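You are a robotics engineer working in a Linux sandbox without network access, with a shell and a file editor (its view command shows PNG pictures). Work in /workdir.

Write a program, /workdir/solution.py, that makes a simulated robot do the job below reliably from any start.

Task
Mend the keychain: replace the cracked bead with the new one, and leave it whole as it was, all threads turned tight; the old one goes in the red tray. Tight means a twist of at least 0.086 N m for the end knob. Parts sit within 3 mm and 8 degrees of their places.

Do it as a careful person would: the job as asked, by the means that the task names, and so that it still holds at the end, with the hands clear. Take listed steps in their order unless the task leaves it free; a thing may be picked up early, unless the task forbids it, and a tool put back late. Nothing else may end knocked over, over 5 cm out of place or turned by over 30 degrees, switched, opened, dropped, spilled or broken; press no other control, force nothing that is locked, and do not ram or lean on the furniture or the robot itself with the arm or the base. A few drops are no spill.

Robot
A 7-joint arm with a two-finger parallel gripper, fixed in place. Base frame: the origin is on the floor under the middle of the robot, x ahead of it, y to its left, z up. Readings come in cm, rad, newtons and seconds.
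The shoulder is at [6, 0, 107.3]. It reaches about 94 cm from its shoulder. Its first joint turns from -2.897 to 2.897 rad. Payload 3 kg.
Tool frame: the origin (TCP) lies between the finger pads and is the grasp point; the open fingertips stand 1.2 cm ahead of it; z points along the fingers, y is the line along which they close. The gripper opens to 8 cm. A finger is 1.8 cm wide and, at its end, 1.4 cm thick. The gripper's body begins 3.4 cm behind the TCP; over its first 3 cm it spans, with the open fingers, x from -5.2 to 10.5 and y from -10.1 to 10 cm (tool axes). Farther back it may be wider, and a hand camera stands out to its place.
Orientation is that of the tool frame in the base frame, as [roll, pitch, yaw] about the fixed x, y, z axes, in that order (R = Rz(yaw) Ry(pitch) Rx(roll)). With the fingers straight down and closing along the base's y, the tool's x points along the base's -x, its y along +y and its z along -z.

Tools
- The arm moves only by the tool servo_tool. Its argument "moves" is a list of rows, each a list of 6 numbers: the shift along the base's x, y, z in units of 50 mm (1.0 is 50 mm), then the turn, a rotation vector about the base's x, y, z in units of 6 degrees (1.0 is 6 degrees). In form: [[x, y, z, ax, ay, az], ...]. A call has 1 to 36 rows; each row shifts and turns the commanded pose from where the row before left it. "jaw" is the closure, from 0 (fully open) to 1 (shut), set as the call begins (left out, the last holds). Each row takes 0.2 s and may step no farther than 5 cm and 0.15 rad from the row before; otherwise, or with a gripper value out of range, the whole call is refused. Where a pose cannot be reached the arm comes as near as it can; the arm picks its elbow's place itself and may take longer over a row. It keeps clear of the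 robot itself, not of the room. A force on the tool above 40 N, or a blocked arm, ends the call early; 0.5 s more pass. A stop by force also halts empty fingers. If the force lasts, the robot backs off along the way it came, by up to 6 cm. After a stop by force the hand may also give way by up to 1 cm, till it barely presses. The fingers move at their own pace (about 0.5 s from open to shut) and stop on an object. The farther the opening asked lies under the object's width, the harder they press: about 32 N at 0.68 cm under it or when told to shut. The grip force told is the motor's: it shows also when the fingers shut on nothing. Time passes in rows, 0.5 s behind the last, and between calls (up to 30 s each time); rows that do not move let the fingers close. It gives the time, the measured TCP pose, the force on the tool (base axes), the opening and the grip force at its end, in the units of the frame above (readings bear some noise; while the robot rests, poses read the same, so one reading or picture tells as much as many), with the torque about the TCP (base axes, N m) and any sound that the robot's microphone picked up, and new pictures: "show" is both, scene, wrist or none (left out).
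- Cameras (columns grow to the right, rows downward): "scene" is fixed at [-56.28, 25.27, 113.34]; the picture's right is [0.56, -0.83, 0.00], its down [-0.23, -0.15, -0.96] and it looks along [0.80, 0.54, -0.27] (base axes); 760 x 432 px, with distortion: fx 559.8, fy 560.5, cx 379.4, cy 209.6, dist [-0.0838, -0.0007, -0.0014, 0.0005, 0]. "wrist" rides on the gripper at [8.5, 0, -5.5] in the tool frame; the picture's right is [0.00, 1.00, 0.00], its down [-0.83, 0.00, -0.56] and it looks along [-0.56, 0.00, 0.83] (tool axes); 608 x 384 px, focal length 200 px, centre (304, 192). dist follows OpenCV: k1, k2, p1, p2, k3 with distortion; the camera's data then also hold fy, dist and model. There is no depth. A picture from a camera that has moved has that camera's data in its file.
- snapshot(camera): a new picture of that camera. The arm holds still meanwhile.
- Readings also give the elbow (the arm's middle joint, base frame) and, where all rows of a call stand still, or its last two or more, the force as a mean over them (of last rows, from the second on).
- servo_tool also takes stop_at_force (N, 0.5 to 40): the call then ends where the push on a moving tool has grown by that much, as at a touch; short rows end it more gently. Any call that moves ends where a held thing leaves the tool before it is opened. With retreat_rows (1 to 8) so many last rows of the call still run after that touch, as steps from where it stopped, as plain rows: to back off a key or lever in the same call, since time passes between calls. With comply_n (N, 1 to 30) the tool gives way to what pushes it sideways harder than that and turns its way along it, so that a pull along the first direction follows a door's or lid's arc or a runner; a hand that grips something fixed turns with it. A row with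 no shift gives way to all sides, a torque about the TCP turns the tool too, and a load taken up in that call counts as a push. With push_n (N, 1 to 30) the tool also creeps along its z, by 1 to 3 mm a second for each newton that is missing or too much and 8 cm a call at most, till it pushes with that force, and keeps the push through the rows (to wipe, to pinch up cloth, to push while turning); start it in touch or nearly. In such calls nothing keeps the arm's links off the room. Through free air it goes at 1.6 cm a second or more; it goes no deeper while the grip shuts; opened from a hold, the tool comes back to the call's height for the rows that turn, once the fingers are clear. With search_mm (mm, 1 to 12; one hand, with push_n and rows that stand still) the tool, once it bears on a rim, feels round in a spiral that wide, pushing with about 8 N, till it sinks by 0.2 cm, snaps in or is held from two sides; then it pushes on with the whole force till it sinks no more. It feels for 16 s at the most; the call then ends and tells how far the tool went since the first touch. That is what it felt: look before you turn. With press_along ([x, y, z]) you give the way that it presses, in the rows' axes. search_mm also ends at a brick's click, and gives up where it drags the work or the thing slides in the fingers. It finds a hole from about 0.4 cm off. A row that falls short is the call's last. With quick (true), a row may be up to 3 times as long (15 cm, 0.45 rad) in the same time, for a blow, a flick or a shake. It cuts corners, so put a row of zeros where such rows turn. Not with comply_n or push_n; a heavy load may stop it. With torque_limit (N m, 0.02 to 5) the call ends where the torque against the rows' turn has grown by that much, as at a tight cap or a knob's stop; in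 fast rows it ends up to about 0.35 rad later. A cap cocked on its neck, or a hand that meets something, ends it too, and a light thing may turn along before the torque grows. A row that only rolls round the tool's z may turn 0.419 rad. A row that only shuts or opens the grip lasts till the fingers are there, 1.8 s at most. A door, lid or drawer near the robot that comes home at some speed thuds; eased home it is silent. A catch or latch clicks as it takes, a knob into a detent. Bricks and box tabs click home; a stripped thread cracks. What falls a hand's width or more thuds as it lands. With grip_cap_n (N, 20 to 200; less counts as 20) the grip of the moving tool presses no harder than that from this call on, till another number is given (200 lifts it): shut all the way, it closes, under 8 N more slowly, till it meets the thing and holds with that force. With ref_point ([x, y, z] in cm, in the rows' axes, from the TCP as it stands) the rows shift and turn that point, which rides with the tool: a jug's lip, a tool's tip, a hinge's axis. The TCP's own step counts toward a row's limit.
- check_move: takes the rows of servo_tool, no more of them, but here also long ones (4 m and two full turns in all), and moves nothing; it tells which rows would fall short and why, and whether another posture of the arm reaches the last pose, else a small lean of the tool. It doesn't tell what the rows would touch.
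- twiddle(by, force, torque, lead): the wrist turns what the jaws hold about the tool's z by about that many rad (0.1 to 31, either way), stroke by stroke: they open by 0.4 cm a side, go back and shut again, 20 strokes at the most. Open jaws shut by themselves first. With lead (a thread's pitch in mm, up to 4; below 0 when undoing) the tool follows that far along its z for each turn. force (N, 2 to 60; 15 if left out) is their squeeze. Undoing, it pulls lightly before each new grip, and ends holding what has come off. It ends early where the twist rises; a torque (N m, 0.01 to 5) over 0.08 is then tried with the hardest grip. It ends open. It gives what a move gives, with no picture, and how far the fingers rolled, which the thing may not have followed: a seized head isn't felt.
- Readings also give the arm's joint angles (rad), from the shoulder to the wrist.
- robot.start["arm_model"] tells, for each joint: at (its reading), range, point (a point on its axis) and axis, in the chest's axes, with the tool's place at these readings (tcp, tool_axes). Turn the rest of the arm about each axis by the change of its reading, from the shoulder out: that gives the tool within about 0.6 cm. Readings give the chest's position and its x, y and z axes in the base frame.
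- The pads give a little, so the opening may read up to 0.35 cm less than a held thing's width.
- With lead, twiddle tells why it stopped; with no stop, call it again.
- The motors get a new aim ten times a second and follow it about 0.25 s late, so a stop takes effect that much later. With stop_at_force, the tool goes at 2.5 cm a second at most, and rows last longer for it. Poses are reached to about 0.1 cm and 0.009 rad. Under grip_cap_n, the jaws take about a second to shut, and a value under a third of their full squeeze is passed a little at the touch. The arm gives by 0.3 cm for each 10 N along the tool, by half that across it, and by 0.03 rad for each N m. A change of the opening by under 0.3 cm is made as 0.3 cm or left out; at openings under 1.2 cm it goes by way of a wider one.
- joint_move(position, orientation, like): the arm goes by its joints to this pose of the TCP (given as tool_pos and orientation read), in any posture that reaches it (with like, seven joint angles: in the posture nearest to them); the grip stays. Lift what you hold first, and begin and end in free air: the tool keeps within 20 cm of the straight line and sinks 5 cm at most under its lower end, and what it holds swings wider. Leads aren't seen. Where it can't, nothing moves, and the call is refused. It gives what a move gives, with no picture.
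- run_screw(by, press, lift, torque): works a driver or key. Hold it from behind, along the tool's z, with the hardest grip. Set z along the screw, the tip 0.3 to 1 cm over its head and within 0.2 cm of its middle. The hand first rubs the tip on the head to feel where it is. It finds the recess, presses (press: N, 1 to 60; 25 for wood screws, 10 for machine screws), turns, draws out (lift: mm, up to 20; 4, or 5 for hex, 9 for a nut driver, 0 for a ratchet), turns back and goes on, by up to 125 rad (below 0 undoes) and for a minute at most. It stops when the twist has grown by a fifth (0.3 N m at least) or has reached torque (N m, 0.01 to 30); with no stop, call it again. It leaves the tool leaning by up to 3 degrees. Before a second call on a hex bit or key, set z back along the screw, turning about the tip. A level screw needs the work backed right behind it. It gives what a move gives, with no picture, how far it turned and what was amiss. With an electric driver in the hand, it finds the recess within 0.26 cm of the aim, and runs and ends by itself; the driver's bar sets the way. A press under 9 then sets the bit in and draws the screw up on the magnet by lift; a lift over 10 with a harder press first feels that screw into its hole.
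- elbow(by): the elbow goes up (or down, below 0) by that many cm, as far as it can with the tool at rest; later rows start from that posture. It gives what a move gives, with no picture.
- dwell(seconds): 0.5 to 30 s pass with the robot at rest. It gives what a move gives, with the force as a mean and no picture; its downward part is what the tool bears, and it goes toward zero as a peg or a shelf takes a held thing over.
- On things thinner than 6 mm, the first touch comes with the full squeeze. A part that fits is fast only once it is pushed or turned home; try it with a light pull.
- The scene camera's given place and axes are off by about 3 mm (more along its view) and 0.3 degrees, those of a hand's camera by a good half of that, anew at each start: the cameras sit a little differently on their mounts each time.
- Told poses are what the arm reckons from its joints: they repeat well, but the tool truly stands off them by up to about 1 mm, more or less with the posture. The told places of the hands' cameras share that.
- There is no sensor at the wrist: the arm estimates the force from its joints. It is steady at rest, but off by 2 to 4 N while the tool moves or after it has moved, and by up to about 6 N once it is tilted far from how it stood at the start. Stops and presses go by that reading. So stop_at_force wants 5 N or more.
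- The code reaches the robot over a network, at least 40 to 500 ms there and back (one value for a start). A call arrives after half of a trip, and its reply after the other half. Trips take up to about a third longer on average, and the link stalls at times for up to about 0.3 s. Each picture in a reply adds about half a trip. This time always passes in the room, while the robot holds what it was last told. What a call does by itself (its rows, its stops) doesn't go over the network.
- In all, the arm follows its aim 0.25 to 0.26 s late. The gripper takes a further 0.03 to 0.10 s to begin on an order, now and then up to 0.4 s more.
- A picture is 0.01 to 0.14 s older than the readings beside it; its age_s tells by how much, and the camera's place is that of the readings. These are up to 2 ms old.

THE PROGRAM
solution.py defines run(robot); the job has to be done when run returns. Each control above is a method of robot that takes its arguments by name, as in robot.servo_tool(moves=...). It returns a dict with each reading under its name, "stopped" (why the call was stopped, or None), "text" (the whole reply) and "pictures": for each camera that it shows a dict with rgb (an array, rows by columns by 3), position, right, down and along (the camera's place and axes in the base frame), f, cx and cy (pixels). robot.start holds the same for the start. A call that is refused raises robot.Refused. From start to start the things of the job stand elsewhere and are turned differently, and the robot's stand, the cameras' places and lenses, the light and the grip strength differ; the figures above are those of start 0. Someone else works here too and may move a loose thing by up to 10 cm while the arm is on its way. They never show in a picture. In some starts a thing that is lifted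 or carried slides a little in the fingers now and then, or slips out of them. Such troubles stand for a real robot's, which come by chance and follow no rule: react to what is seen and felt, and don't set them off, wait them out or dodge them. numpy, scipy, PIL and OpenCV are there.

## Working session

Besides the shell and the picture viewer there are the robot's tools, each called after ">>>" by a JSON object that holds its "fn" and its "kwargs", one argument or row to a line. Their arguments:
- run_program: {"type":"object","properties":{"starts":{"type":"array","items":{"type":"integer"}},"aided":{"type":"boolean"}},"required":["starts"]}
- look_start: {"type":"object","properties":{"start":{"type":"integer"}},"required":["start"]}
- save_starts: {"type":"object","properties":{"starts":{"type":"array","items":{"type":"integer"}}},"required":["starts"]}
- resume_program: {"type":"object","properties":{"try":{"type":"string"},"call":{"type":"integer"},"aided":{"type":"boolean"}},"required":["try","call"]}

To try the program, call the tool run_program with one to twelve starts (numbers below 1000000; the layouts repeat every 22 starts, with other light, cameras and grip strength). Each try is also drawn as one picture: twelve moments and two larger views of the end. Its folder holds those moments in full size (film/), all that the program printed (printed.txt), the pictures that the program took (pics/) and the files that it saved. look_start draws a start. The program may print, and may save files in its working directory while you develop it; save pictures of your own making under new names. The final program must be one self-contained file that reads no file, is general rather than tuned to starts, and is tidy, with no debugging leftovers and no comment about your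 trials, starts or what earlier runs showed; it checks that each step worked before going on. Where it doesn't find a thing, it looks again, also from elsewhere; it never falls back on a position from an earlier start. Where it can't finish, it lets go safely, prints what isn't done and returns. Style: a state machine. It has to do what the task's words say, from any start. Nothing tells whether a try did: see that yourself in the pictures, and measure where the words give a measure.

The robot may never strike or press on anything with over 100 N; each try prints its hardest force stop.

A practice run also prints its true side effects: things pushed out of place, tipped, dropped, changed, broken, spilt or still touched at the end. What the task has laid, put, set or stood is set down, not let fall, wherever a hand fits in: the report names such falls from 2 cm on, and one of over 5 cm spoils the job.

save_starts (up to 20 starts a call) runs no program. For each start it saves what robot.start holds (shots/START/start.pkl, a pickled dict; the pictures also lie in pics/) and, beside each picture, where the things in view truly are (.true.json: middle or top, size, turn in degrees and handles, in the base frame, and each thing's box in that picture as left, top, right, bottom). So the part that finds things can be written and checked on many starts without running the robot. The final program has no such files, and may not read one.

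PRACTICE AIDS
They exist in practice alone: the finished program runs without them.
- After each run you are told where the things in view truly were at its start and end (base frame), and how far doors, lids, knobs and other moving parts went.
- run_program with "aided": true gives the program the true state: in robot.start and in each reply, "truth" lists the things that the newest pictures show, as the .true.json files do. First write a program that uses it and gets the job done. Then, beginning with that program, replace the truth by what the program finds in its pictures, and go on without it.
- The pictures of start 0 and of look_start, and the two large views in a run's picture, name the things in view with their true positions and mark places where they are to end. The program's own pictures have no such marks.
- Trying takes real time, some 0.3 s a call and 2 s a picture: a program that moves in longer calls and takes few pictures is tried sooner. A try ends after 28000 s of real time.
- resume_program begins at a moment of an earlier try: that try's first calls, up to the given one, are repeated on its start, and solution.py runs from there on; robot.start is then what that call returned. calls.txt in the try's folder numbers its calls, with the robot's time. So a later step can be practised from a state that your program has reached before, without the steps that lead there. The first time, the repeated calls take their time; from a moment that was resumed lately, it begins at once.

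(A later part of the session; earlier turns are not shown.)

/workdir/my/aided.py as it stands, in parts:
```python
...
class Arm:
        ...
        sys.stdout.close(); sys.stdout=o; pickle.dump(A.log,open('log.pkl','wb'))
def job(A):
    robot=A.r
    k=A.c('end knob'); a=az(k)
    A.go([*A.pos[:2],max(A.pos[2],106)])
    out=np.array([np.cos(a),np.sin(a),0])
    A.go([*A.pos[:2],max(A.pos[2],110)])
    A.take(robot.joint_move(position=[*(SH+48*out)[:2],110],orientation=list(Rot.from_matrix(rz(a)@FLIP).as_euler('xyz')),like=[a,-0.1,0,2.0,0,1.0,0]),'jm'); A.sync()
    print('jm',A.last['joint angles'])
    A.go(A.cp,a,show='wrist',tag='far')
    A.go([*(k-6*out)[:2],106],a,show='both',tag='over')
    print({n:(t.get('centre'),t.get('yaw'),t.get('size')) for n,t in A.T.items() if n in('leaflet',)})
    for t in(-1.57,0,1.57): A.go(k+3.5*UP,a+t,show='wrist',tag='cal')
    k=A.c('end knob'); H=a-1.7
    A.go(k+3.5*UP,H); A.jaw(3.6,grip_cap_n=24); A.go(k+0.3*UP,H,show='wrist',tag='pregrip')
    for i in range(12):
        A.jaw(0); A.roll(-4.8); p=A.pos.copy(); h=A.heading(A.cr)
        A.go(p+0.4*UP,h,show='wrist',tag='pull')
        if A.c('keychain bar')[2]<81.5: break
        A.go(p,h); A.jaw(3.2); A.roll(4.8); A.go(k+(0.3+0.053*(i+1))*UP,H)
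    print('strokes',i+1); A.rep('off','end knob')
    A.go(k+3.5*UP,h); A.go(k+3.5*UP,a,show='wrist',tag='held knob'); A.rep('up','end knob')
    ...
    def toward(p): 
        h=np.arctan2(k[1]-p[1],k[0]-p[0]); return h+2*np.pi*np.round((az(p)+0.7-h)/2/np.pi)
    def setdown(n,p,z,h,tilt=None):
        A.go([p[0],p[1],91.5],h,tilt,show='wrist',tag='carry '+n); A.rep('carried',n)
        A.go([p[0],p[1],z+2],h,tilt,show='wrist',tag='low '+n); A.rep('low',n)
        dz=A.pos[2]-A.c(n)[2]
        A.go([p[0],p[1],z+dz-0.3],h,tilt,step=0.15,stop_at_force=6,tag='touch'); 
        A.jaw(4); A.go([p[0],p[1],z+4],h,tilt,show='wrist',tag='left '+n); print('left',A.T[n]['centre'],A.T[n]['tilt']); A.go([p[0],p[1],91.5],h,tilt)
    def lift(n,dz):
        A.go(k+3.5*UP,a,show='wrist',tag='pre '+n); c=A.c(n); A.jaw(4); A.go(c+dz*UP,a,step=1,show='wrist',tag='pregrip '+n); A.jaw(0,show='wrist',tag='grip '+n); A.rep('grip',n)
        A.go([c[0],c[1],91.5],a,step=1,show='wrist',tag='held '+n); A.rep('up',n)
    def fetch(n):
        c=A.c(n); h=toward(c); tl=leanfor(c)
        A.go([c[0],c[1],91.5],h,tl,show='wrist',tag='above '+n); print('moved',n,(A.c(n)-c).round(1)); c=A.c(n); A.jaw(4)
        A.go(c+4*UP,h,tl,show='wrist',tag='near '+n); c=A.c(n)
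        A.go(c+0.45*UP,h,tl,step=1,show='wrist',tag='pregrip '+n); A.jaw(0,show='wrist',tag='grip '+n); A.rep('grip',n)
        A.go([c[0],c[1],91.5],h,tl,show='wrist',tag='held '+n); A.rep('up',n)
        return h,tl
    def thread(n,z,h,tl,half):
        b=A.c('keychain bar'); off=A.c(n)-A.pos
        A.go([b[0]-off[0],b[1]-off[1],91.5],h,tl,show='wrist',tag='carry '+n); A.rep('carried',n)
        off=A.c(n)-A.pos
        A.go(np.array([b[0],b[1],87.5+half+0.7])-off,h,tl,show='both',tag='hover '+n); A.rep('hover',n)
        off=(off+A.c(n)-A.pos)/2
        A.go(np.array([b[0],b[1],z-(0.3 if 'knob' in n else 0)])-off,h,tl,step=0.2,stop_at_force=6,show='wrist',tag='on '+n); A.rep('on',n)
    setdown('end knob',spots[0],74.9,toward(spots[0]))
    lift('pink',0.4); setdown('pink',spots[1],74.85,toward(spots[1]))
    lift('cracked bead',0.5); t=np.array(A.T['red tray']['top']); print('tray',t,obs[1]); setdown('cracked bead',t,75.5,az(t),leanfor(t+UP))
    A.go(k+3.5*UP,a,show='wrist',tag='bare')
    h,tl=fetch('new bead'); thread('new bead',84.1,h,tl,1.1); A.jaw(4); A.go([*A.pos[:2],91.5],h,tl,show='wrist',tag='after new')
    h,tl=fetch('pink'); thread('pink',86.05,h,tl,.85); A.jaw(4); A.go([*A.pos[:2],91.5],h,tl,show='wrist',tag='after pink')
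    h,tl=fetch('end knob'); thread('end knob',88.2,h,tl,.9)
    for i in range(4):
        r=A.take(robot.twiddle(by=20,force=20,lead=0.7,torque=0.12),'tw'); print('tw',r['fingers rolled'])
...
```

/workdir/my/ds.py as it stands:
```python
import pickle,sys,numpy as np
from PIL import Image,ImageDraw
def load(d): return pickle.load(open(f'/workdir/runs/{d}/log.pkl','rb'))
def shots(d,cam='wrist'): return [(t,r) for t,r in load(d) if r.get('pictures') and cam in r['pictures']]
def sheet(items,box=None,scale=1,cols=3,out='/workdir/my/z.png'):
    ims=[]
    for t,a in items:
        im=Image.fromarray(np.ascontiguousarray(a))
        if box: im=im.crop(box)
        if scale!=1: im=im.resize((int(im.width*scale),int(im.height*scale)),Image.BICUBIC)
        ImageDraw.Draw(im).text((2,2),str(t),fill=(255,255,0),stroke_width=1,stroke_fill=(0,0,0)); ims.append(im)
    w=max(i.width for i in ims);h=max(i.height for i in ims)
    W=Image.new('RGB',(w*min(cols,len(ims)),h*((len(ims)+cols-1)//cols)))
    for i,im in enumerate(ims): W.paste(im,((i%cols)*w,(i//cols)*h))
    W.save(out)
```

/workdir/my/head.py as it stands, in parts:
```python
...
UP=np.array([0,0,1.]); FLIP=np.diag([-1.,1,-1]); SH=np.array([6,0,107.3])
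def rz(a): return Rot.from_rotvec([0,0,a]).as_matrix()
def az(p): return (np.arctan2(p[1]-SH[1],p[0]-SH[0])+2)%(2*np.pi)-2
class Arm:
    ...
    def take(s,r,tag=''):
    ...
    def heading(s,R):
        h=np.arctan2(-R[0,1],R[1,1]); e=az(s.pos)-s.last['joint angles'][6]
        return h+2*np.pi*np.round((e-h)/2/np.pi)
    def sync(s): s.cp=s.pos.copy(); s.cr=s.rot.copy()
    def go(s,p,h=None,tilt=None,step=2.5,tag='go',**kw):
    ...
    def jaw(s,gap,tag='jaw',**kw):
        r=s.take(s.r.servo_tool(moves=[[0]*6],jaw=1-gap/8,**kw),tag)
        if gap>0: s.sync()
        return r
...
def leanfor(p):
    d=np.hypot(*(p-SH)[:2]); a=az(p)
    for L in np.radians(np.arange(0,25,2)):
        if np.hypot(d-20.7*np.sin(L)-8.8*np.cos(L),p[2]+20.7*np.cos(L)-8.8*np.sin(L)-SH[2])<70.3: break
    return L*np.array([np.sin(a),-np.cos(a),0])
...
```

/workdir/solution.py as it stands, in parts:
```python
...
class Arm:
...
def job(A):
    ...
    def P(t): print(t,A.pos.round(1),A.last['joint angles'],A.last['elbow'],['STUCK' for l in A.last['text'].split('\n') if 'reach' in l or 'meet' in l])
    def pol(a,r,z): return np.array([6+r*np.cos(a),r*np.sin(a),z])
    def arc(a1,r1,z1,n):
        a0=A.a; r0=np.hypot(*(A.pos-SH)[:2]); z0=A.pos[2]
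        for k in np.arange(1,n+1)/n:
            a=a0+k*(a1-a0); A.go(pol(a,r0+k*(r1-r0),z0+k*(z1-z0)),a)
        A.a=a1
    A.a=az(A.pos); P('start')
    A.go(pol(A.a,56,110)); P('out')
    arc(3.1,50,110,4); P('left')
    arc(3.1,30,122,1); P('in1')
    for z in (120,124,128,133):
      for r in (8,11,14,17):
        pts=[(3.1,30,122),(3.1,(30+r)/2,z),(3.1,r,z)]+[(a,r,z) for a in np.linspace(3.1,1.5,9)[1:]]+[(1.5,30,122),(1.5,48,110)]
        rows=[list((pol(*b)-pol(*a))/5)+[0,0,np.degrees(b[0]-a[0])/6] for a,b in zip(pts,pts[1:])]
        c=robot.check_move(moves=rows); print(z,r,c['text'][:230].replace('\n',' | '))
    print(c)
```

View /workdir/my/z.png

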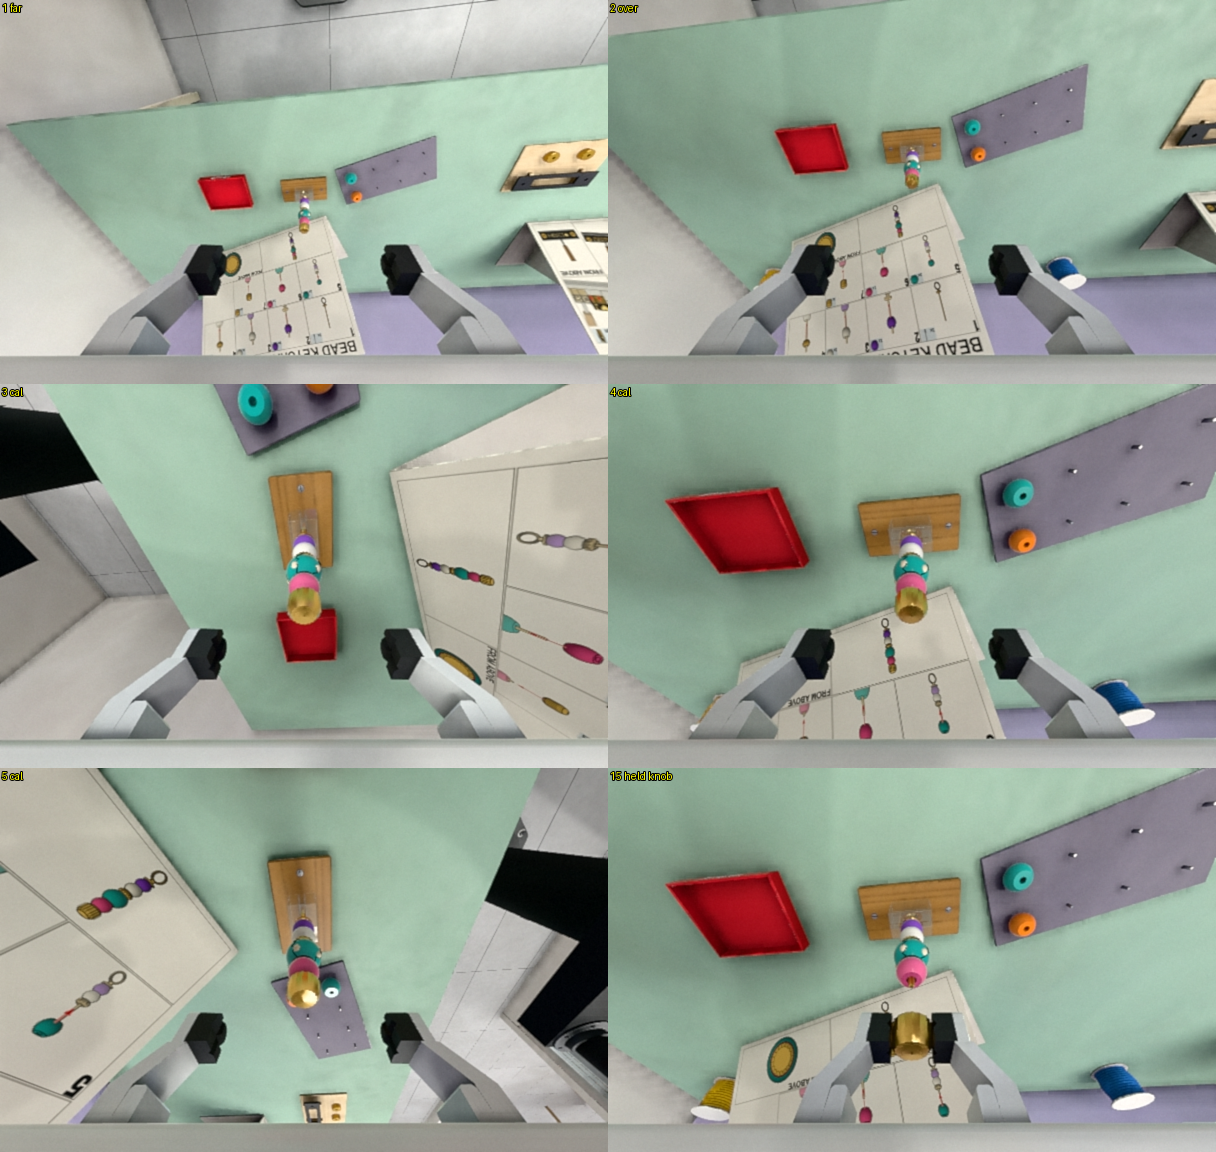

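```bash
cd /workdir; python3 -c "
import sys; sys.path.insert(0,'my')
from ds import *
S=shots('014_start3')
sheet([(f'{i} {t}',r['pictures']['wrist']['rgb']) for i,(t,r) in enumerate(S) if i in (6,7,14,15,17,18,20,21,22,25,27,29,32,33,35,36,38,39,40,41,42,44,48,49,50,53,54,57,58,59)],box=(244,130,364,330),scale=1.9,cols=10)
"
```

```text
(no output)
```

View /workdir/my/z.png

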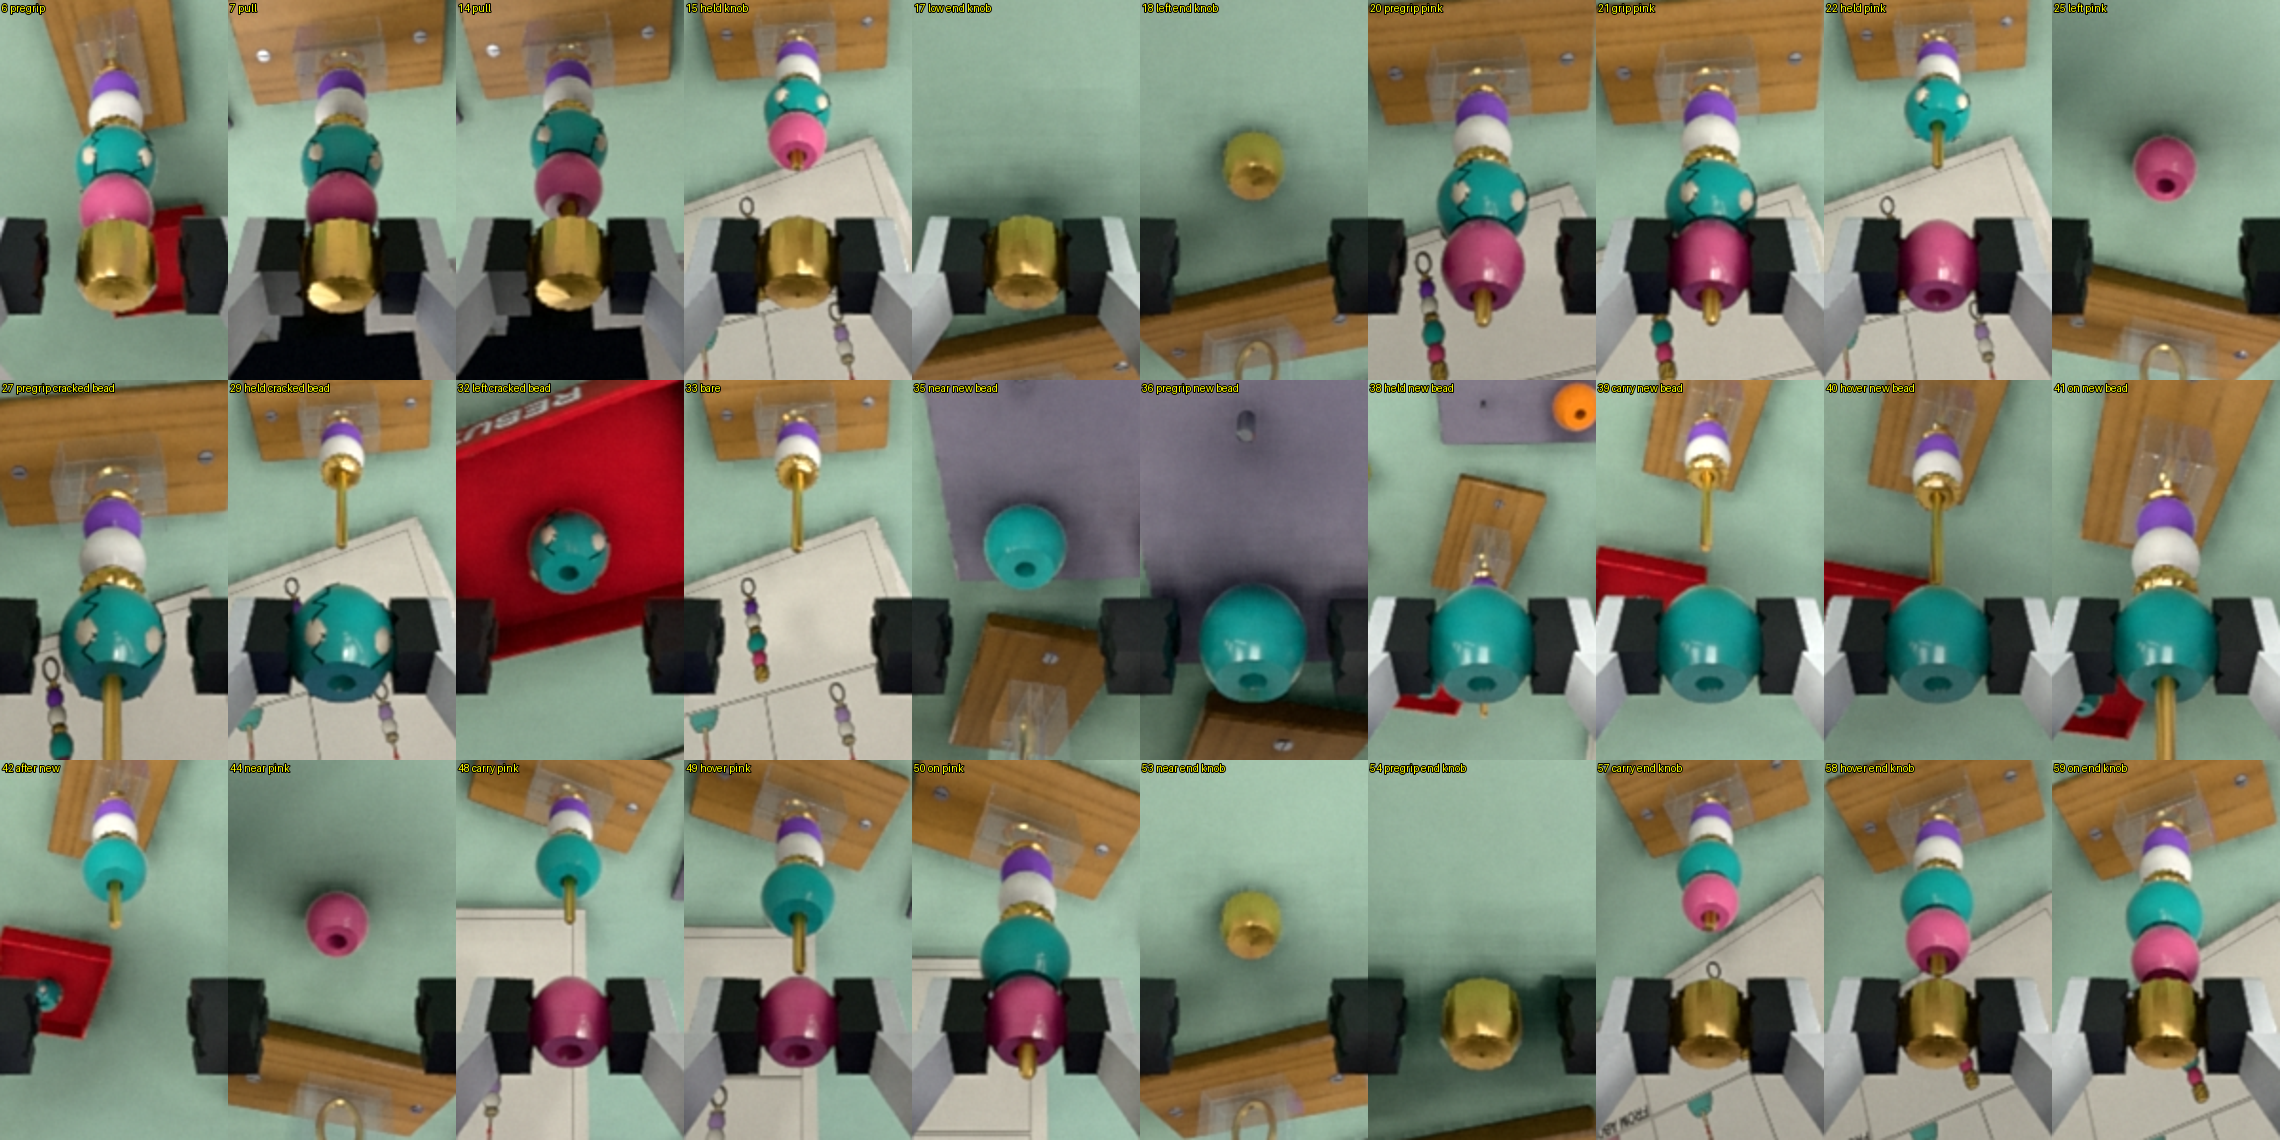

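```bash
cd /workdir; python3 -c "
import sys; sys.path.insert(0,'my')
from ds import *
import pickle
sheet([(i,pickle.load(open(f'shots/{i}/start.pkl','rb'))['pictures']['wrist']['rgb']) for i in range(0,40)],scale=0.4,cols=7)
for i in range(0,40,1):
    a=pickle.load(open(f'shots/{i}/start.pkl','rb'))['pictures']['wrist']['rgb']
    s=np.median(a[374:382,150:460].reshape(-1,3),0); print(i,s,(s/s[1]).round(2),end=' | ')
"
```

```text
0 [168. 167. 165.] [1.01 1.   0.99] | 1 [166. 167. 166.] [0.99 1.   0.99] | 2 [184.5 191.  191. ] [0.97 1.   1.  ] | 3 [226. 228. 225.] [0.99 1.   0.99] | 4 [205. 200. 203.] [1.02 1.   1.01] | 5 [190. 195. 189.] [0.97 1.   0.97] | 6 [198. 185. 173.] [1.07 1.   0.94] | 7 [174. 185. 186.] [0.94 1.   1.01] | 8 [179. 189. 193.] [0.95 1.   1.02] | 9 [167. 179. 184.] [0.93 1.   1.03] | 10 [202. 206. 205.] [0.98 1.   1.  ] | 11 [177. 184. 190.] [0.96 1.   1.03] | 12 [183. 187. 183.] [0.98 1.   0.98] | 13 [163. 182. 203.] [0.9  1.   1.12] | 14 [178. 187. 197.] [0.95 1.   1.05] | 15 [208. 207. 194.] [1.   1.   0.94] | 16 [176. 175. 172.] [1.01 1.   0.98] | 17 [182. 171. 162.] [1.06 1.   0.95] | 18 [174. 177. 177.] [0.98 1.   1.  ] | 19 [169. 163. 159.] [1.04 1.   0.98] | 20 [208.  206.  200.5] [1.01 1.   0.97] | 21 [137. 141. 145.] [0.97 1.   1.03] | 22 [174. 180. 177.] [0.97 1.   0.98] | 23 [184. 200. 211.] [0.92 1.   1.06] | 24 [192. 199. 206.] [0.96 1.   1.04] | 25 [170. 170. 166.] [1.   1.   0.98] | 26 [168.  169.5 166. ] [0.99 1.   0.98] | 27 [189. 188. 188.] [1.01 1.   1.  ] | 28 [188. 193. 196.] [0.97 1.   1.02] | 29 [127. 127. 127.] [1. 1. 1.] | 30 [146. 165. 182.] [0.88 1.   1.1 ] | 31 [199. 202. 199.] [0.99 1.   0.99] | 32 [208. 217. 220.] [0.96 1.   1.01] | 33 [141.5 146.  151. ] [0.97 1.   1.03] | 34 [205. 202. 194.] [1.01 1.   0.96] | 35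 [156. 156. 158.] [1.   1.   1.01] | 36 [197. 195. 187.] [1.01 1.   0.96] | 37 [154. 150. 142.] [1.03 1.   0.95] | 38 [161. 167. 168.] [0.96 1.   1.01] | 39 [165. 170. 172.] [0.97 1.   1.01] | 
```

View /workdir/my/z.png

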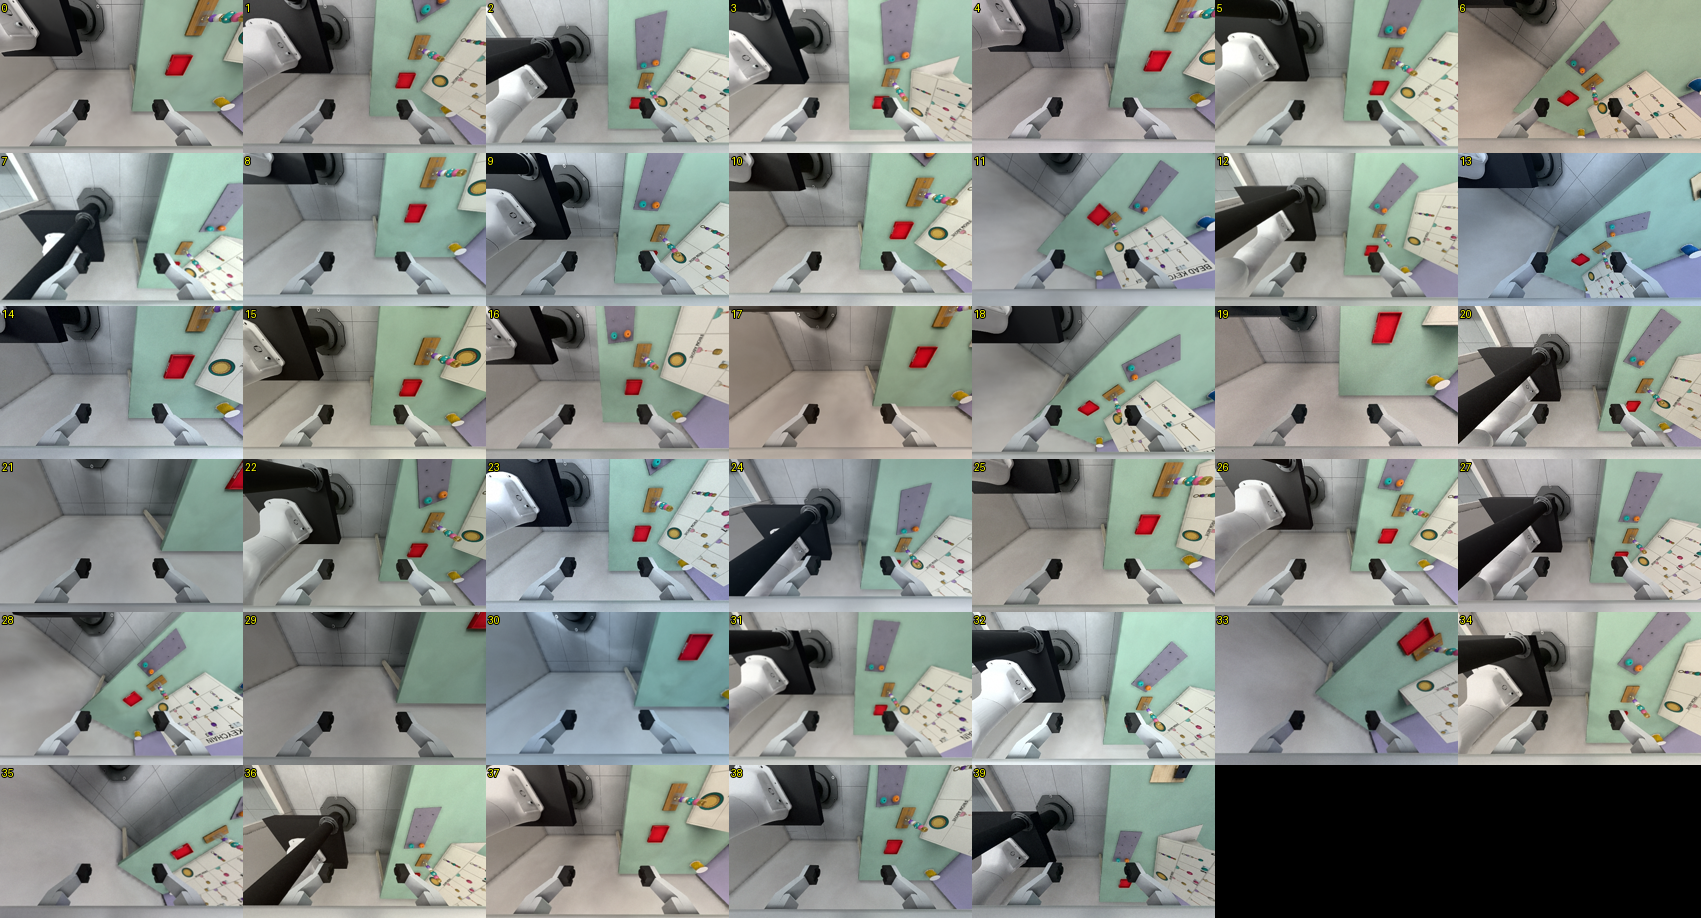

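```bash
cd /workdir; python3 -c "
import sys; sys.path.insert(0,'my')
from ds import *
S=shots('014_start3'); S2=shots('014_start17')
g=lambda S,i,b:(S[i][0],S[i][1]['pictures']['wrist']['rgb'][b[1]:b[3],b[0]:b[2]])
sheet([g(S,2,(165,230,245,310)),g(S,2,(365,230,445,310)),g(S,54,(264,225,344,305)),g(S,17,(264,225,344,305)),g(S,36,(264,225,344,305)),g(S,22,(264,225,344,305)),g(S2,18,(264,180,344,260)),g(S2,4,(264,165,344,245))],scale=5,cols=4)
print(S[18][1]['truth'])
"
```

```text
[{'name': 'small bead', 'centre': [12.0, 66.5, 79.5], 'size': [2.0, 1.9, 1.7], 'yaw': 3.0, 'tilt': 0, 'foot_top_z': [78.7, 80.4]}, {'name': 'small bead', 'centre': [12.0, 66.5, 81.2], 'size': [2.0, 1.9, 1.7], 'yaw': 3.0, 'tilt': 0, 'foot_top_z': [80.4, 82.1]}, {'name': 'new bead', 'centre': [1.1, 63.6, 75.7], 'size': [2.5, 2.4, 2.2], 'yaw': 16.0, 'tilt': 0, 'foot_top_z': [74.6, 76.8]}, {'name': 'small bead', 'centre': [12.0, 66.5, 86.0], 'size': [2.0, 1.9, 1.7], 'yaw': 3.0, 'tilt': 0, 'foot_top_z': [85.2, 86.9]}, {'name': 'end knob', 'centre': [8.0, 56.4, 74.9], 'size': [2.0, 1.9, 1.8], 'yaw': -174.0, 'tilt': 0, 'foot_top_z': [74.0, 75.8]}, {'name': 'cracked bead', 'centre': [12.0, 66.5, 84.1], 'size': [2.5, 2.4, 2.2], 'yaw': 3.0, 'tilt': 0, 'foot_top_z': [83.0, 85.2]}, {'name': 'red tray', 'top': [31.0, 65.5, 74.4], 'size': [10.2, 8.2], 'yaw': 0.0}, {'name': 'keychain bar', 'centre': [12.0, 66.5, 81.3], 'size': [2.3, 1.8, 12.3], 'yaw': 3.0, 'tilt': 0, 'foot_top_z': [75.2, 87.5]}, {'name': 'large bead', 'centre': [-0.4, 68.7, 75.7], 'size': [2.5, 2.4, 2.2], 'yaw': 16.0, 'tilt': 0, 'foot_top_z': [74.6, 76.8]}, {'name': 'bead peg board', 'centre': [-7.5, 63.9, 74.7], 'size': [22.0, 11.0, 1.4], 'yaw': 16.0, 'tilt': 0, 'foot_top_z': [74.0, 75.4]}, {'name': 'scrap tray', 'centre': [31.0, 65.5, 74.9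], 'size': [11.0, 9.0, 1.8], 'yaw': 0.0, 'tilt': 0, 'foot_top_z': [74.0, 75.8]}, {'name': 'leaflet', 'centre': [23.5, 91.8, 87.3], 'size': [42.0, 19.3, 26.5], 'yaw': 21.0, 'tilt': 0, 'foot_top_z': [74.0, 100.5]}]
```

View /workdir/my/z.png

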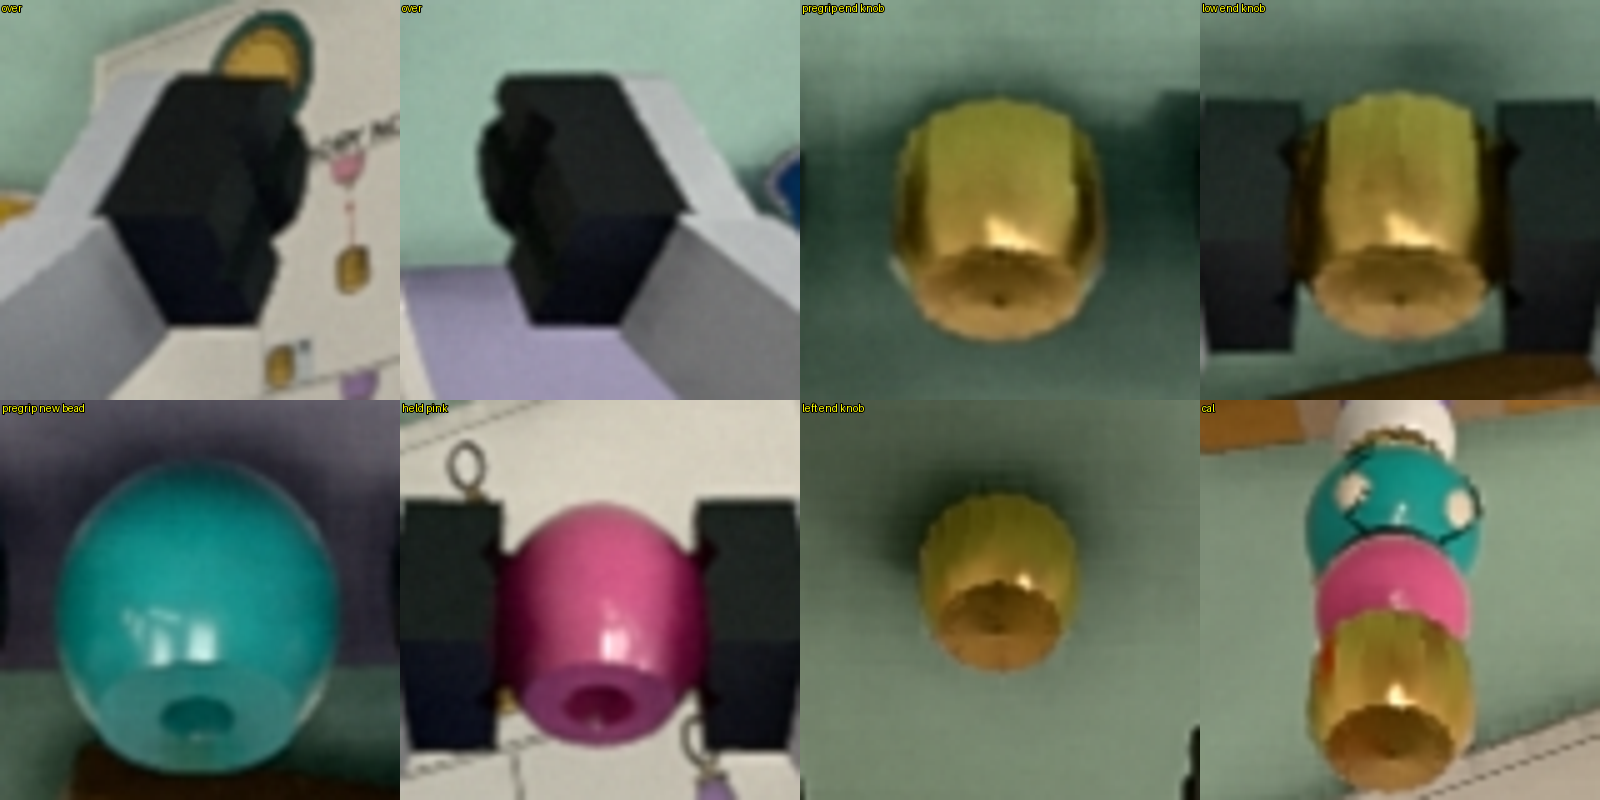

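```bash
cd /workdir; python3 - <<'E'
head=open('my/head.py').read()
old=open('my/aided.py').read()
job=old[old.index('def job(A):'):]
i0=job.index("    A.go([*A.pos[:2],max(A.pos[2],106)])"); i1=job.index("    k=A.c('end knob'); H=a-1.7")
new='''    def pol(a,r,z): return np.array([6+r*np.cos(a),r*np.sin(a),z])
    def way(pts):
        for p in pts: A.go(pol(*p),p[0])
    a0=az(A.pos); r0=np.hypot(*(A.pos-SH)[:2])
    A.go([*A.pos[:2],max(A.pos[2],108)])
    c=robot.check_move(moves=[list((pol(1.2,48,112)-A.pos)/5)+[0,0,np.degrees(1.2-A.heading(A.rot))/6]])
    if 'would fall short' in c:
        A.go(pol(a0,56,110)); way([(x,53,110) for x in np.linspace(a0,3.1,5)[1:]]+[(3.1,30,121),(3.1,10,121),(2.5,10,121),(1.9,10,121),(1.2,10,121),(1.2,30,121)])
    A.go(pol(1.2,48,112),1.2); print('home',A.last['joint angles'])
    if abs(A.last['joint angles'][2])>0.15: A.take(robot.joint_move(position=list(pol(1.2,48,112)),orientation=list(Rot.from_matrix(rz(1.2)@FLIP).as_euler('xyz')),like=[1.2,-0.1,0,2.0,0,1.0,0]),'jm'); A.sync()
    A.go(pol(1.2,48,112),1.2,show='wrist',tag='home')
    out=np.array([np.cos(a),np.sin(a),0]); side=np.array([out[1],-out[0],0])
    for s in(-16,16,0): A.go([*(k-3*out+s*side)[:2],106],a,leanfor(k-3*out+s*side+18*UP),show='wrist',tag='over')
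    for t in(1.57,0,-1.57): A.go(k+3.5*UP,a+t,show='wrist',tag='cal')
'''
job=job[:i0]+new+job[i1:]
# drop trials instead of reassembly
i2=job.index("    setdown('end knob',spots[0]")
job=job[:i2]+'''    rng=np.random.default_rng(int(abs(robot.start['tool_pos'][0])*100))
    def views(n):
        A.go([*A.pos[:2],95],None,None,show='wrist',tag='find '+n); A.go([*A.pos[:2],104],None,None,show='wrist',tag='findhigh '+n)
        c=A.c(n); print('dropped',n,c,A.T[n]['tilt'],A.T[n]['yaw'],A.T[n]['size'])
        if np.hypot(*(c-k)[:2])>40 or c[2]<70: return
        h=toward(c); z=c[2]+5 if np.hypot(*(c-k)[:2])>12.5 else 90
        for t in(-1.0,0,1.0):
            hh=np.clip(h+t,az(c)-1.8,az(c)+3.2)
            A.go([c[0],c[1],max(z,A.pos[2] if t<0 else 0)],hh,leanfor(c)); A.go([c[0],c[1],z],hh,leanfor(c),show='wrist',tag='loose '+n)
        A.go([*A.pos[:2],95])
    def drop(n,p):
        h=toward(p); A.go([p[0],p[1],91.5],h,show='wrist',tag='carry '+n)
        z=rng.choice([78,80,84,91.5]); tl=rng.uniform(0,0.7)*np.array([np.sin(h),-np.cos(h),0])*-1
        A.go([p[0],p[1],z],h,tl); print('drop',n,A.pos,np.linalg.norm(tl).round(2)); A.jaw(4); A.take(robot.dwell(seconds=3)); views(n)
    drop('end knob',spots[0])
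    lift('pink',0.4); drop('pink',spots[1])
    lift('cracked bead',0.5); t=np.array(A.T['red tray']['top']); setdown('cracked bead',t,75.5,az(t),leanfor(t+UP))
    for t in(0.8,-0.8): A.go(k+3.5*UP,a+t,show='wrist',tag='bare')
    h,tl=fetch('new bead'); drop('new bead',(spots[0]+spots[1])/2+0*out)
    A.go([*(k-3*out)[:2],106],a,show='wrist',tag='end')
'''
open('solution.py','w').write(head+job); open('my/collect.py','w').write(head+job)
E
```

```text
(no output)
```

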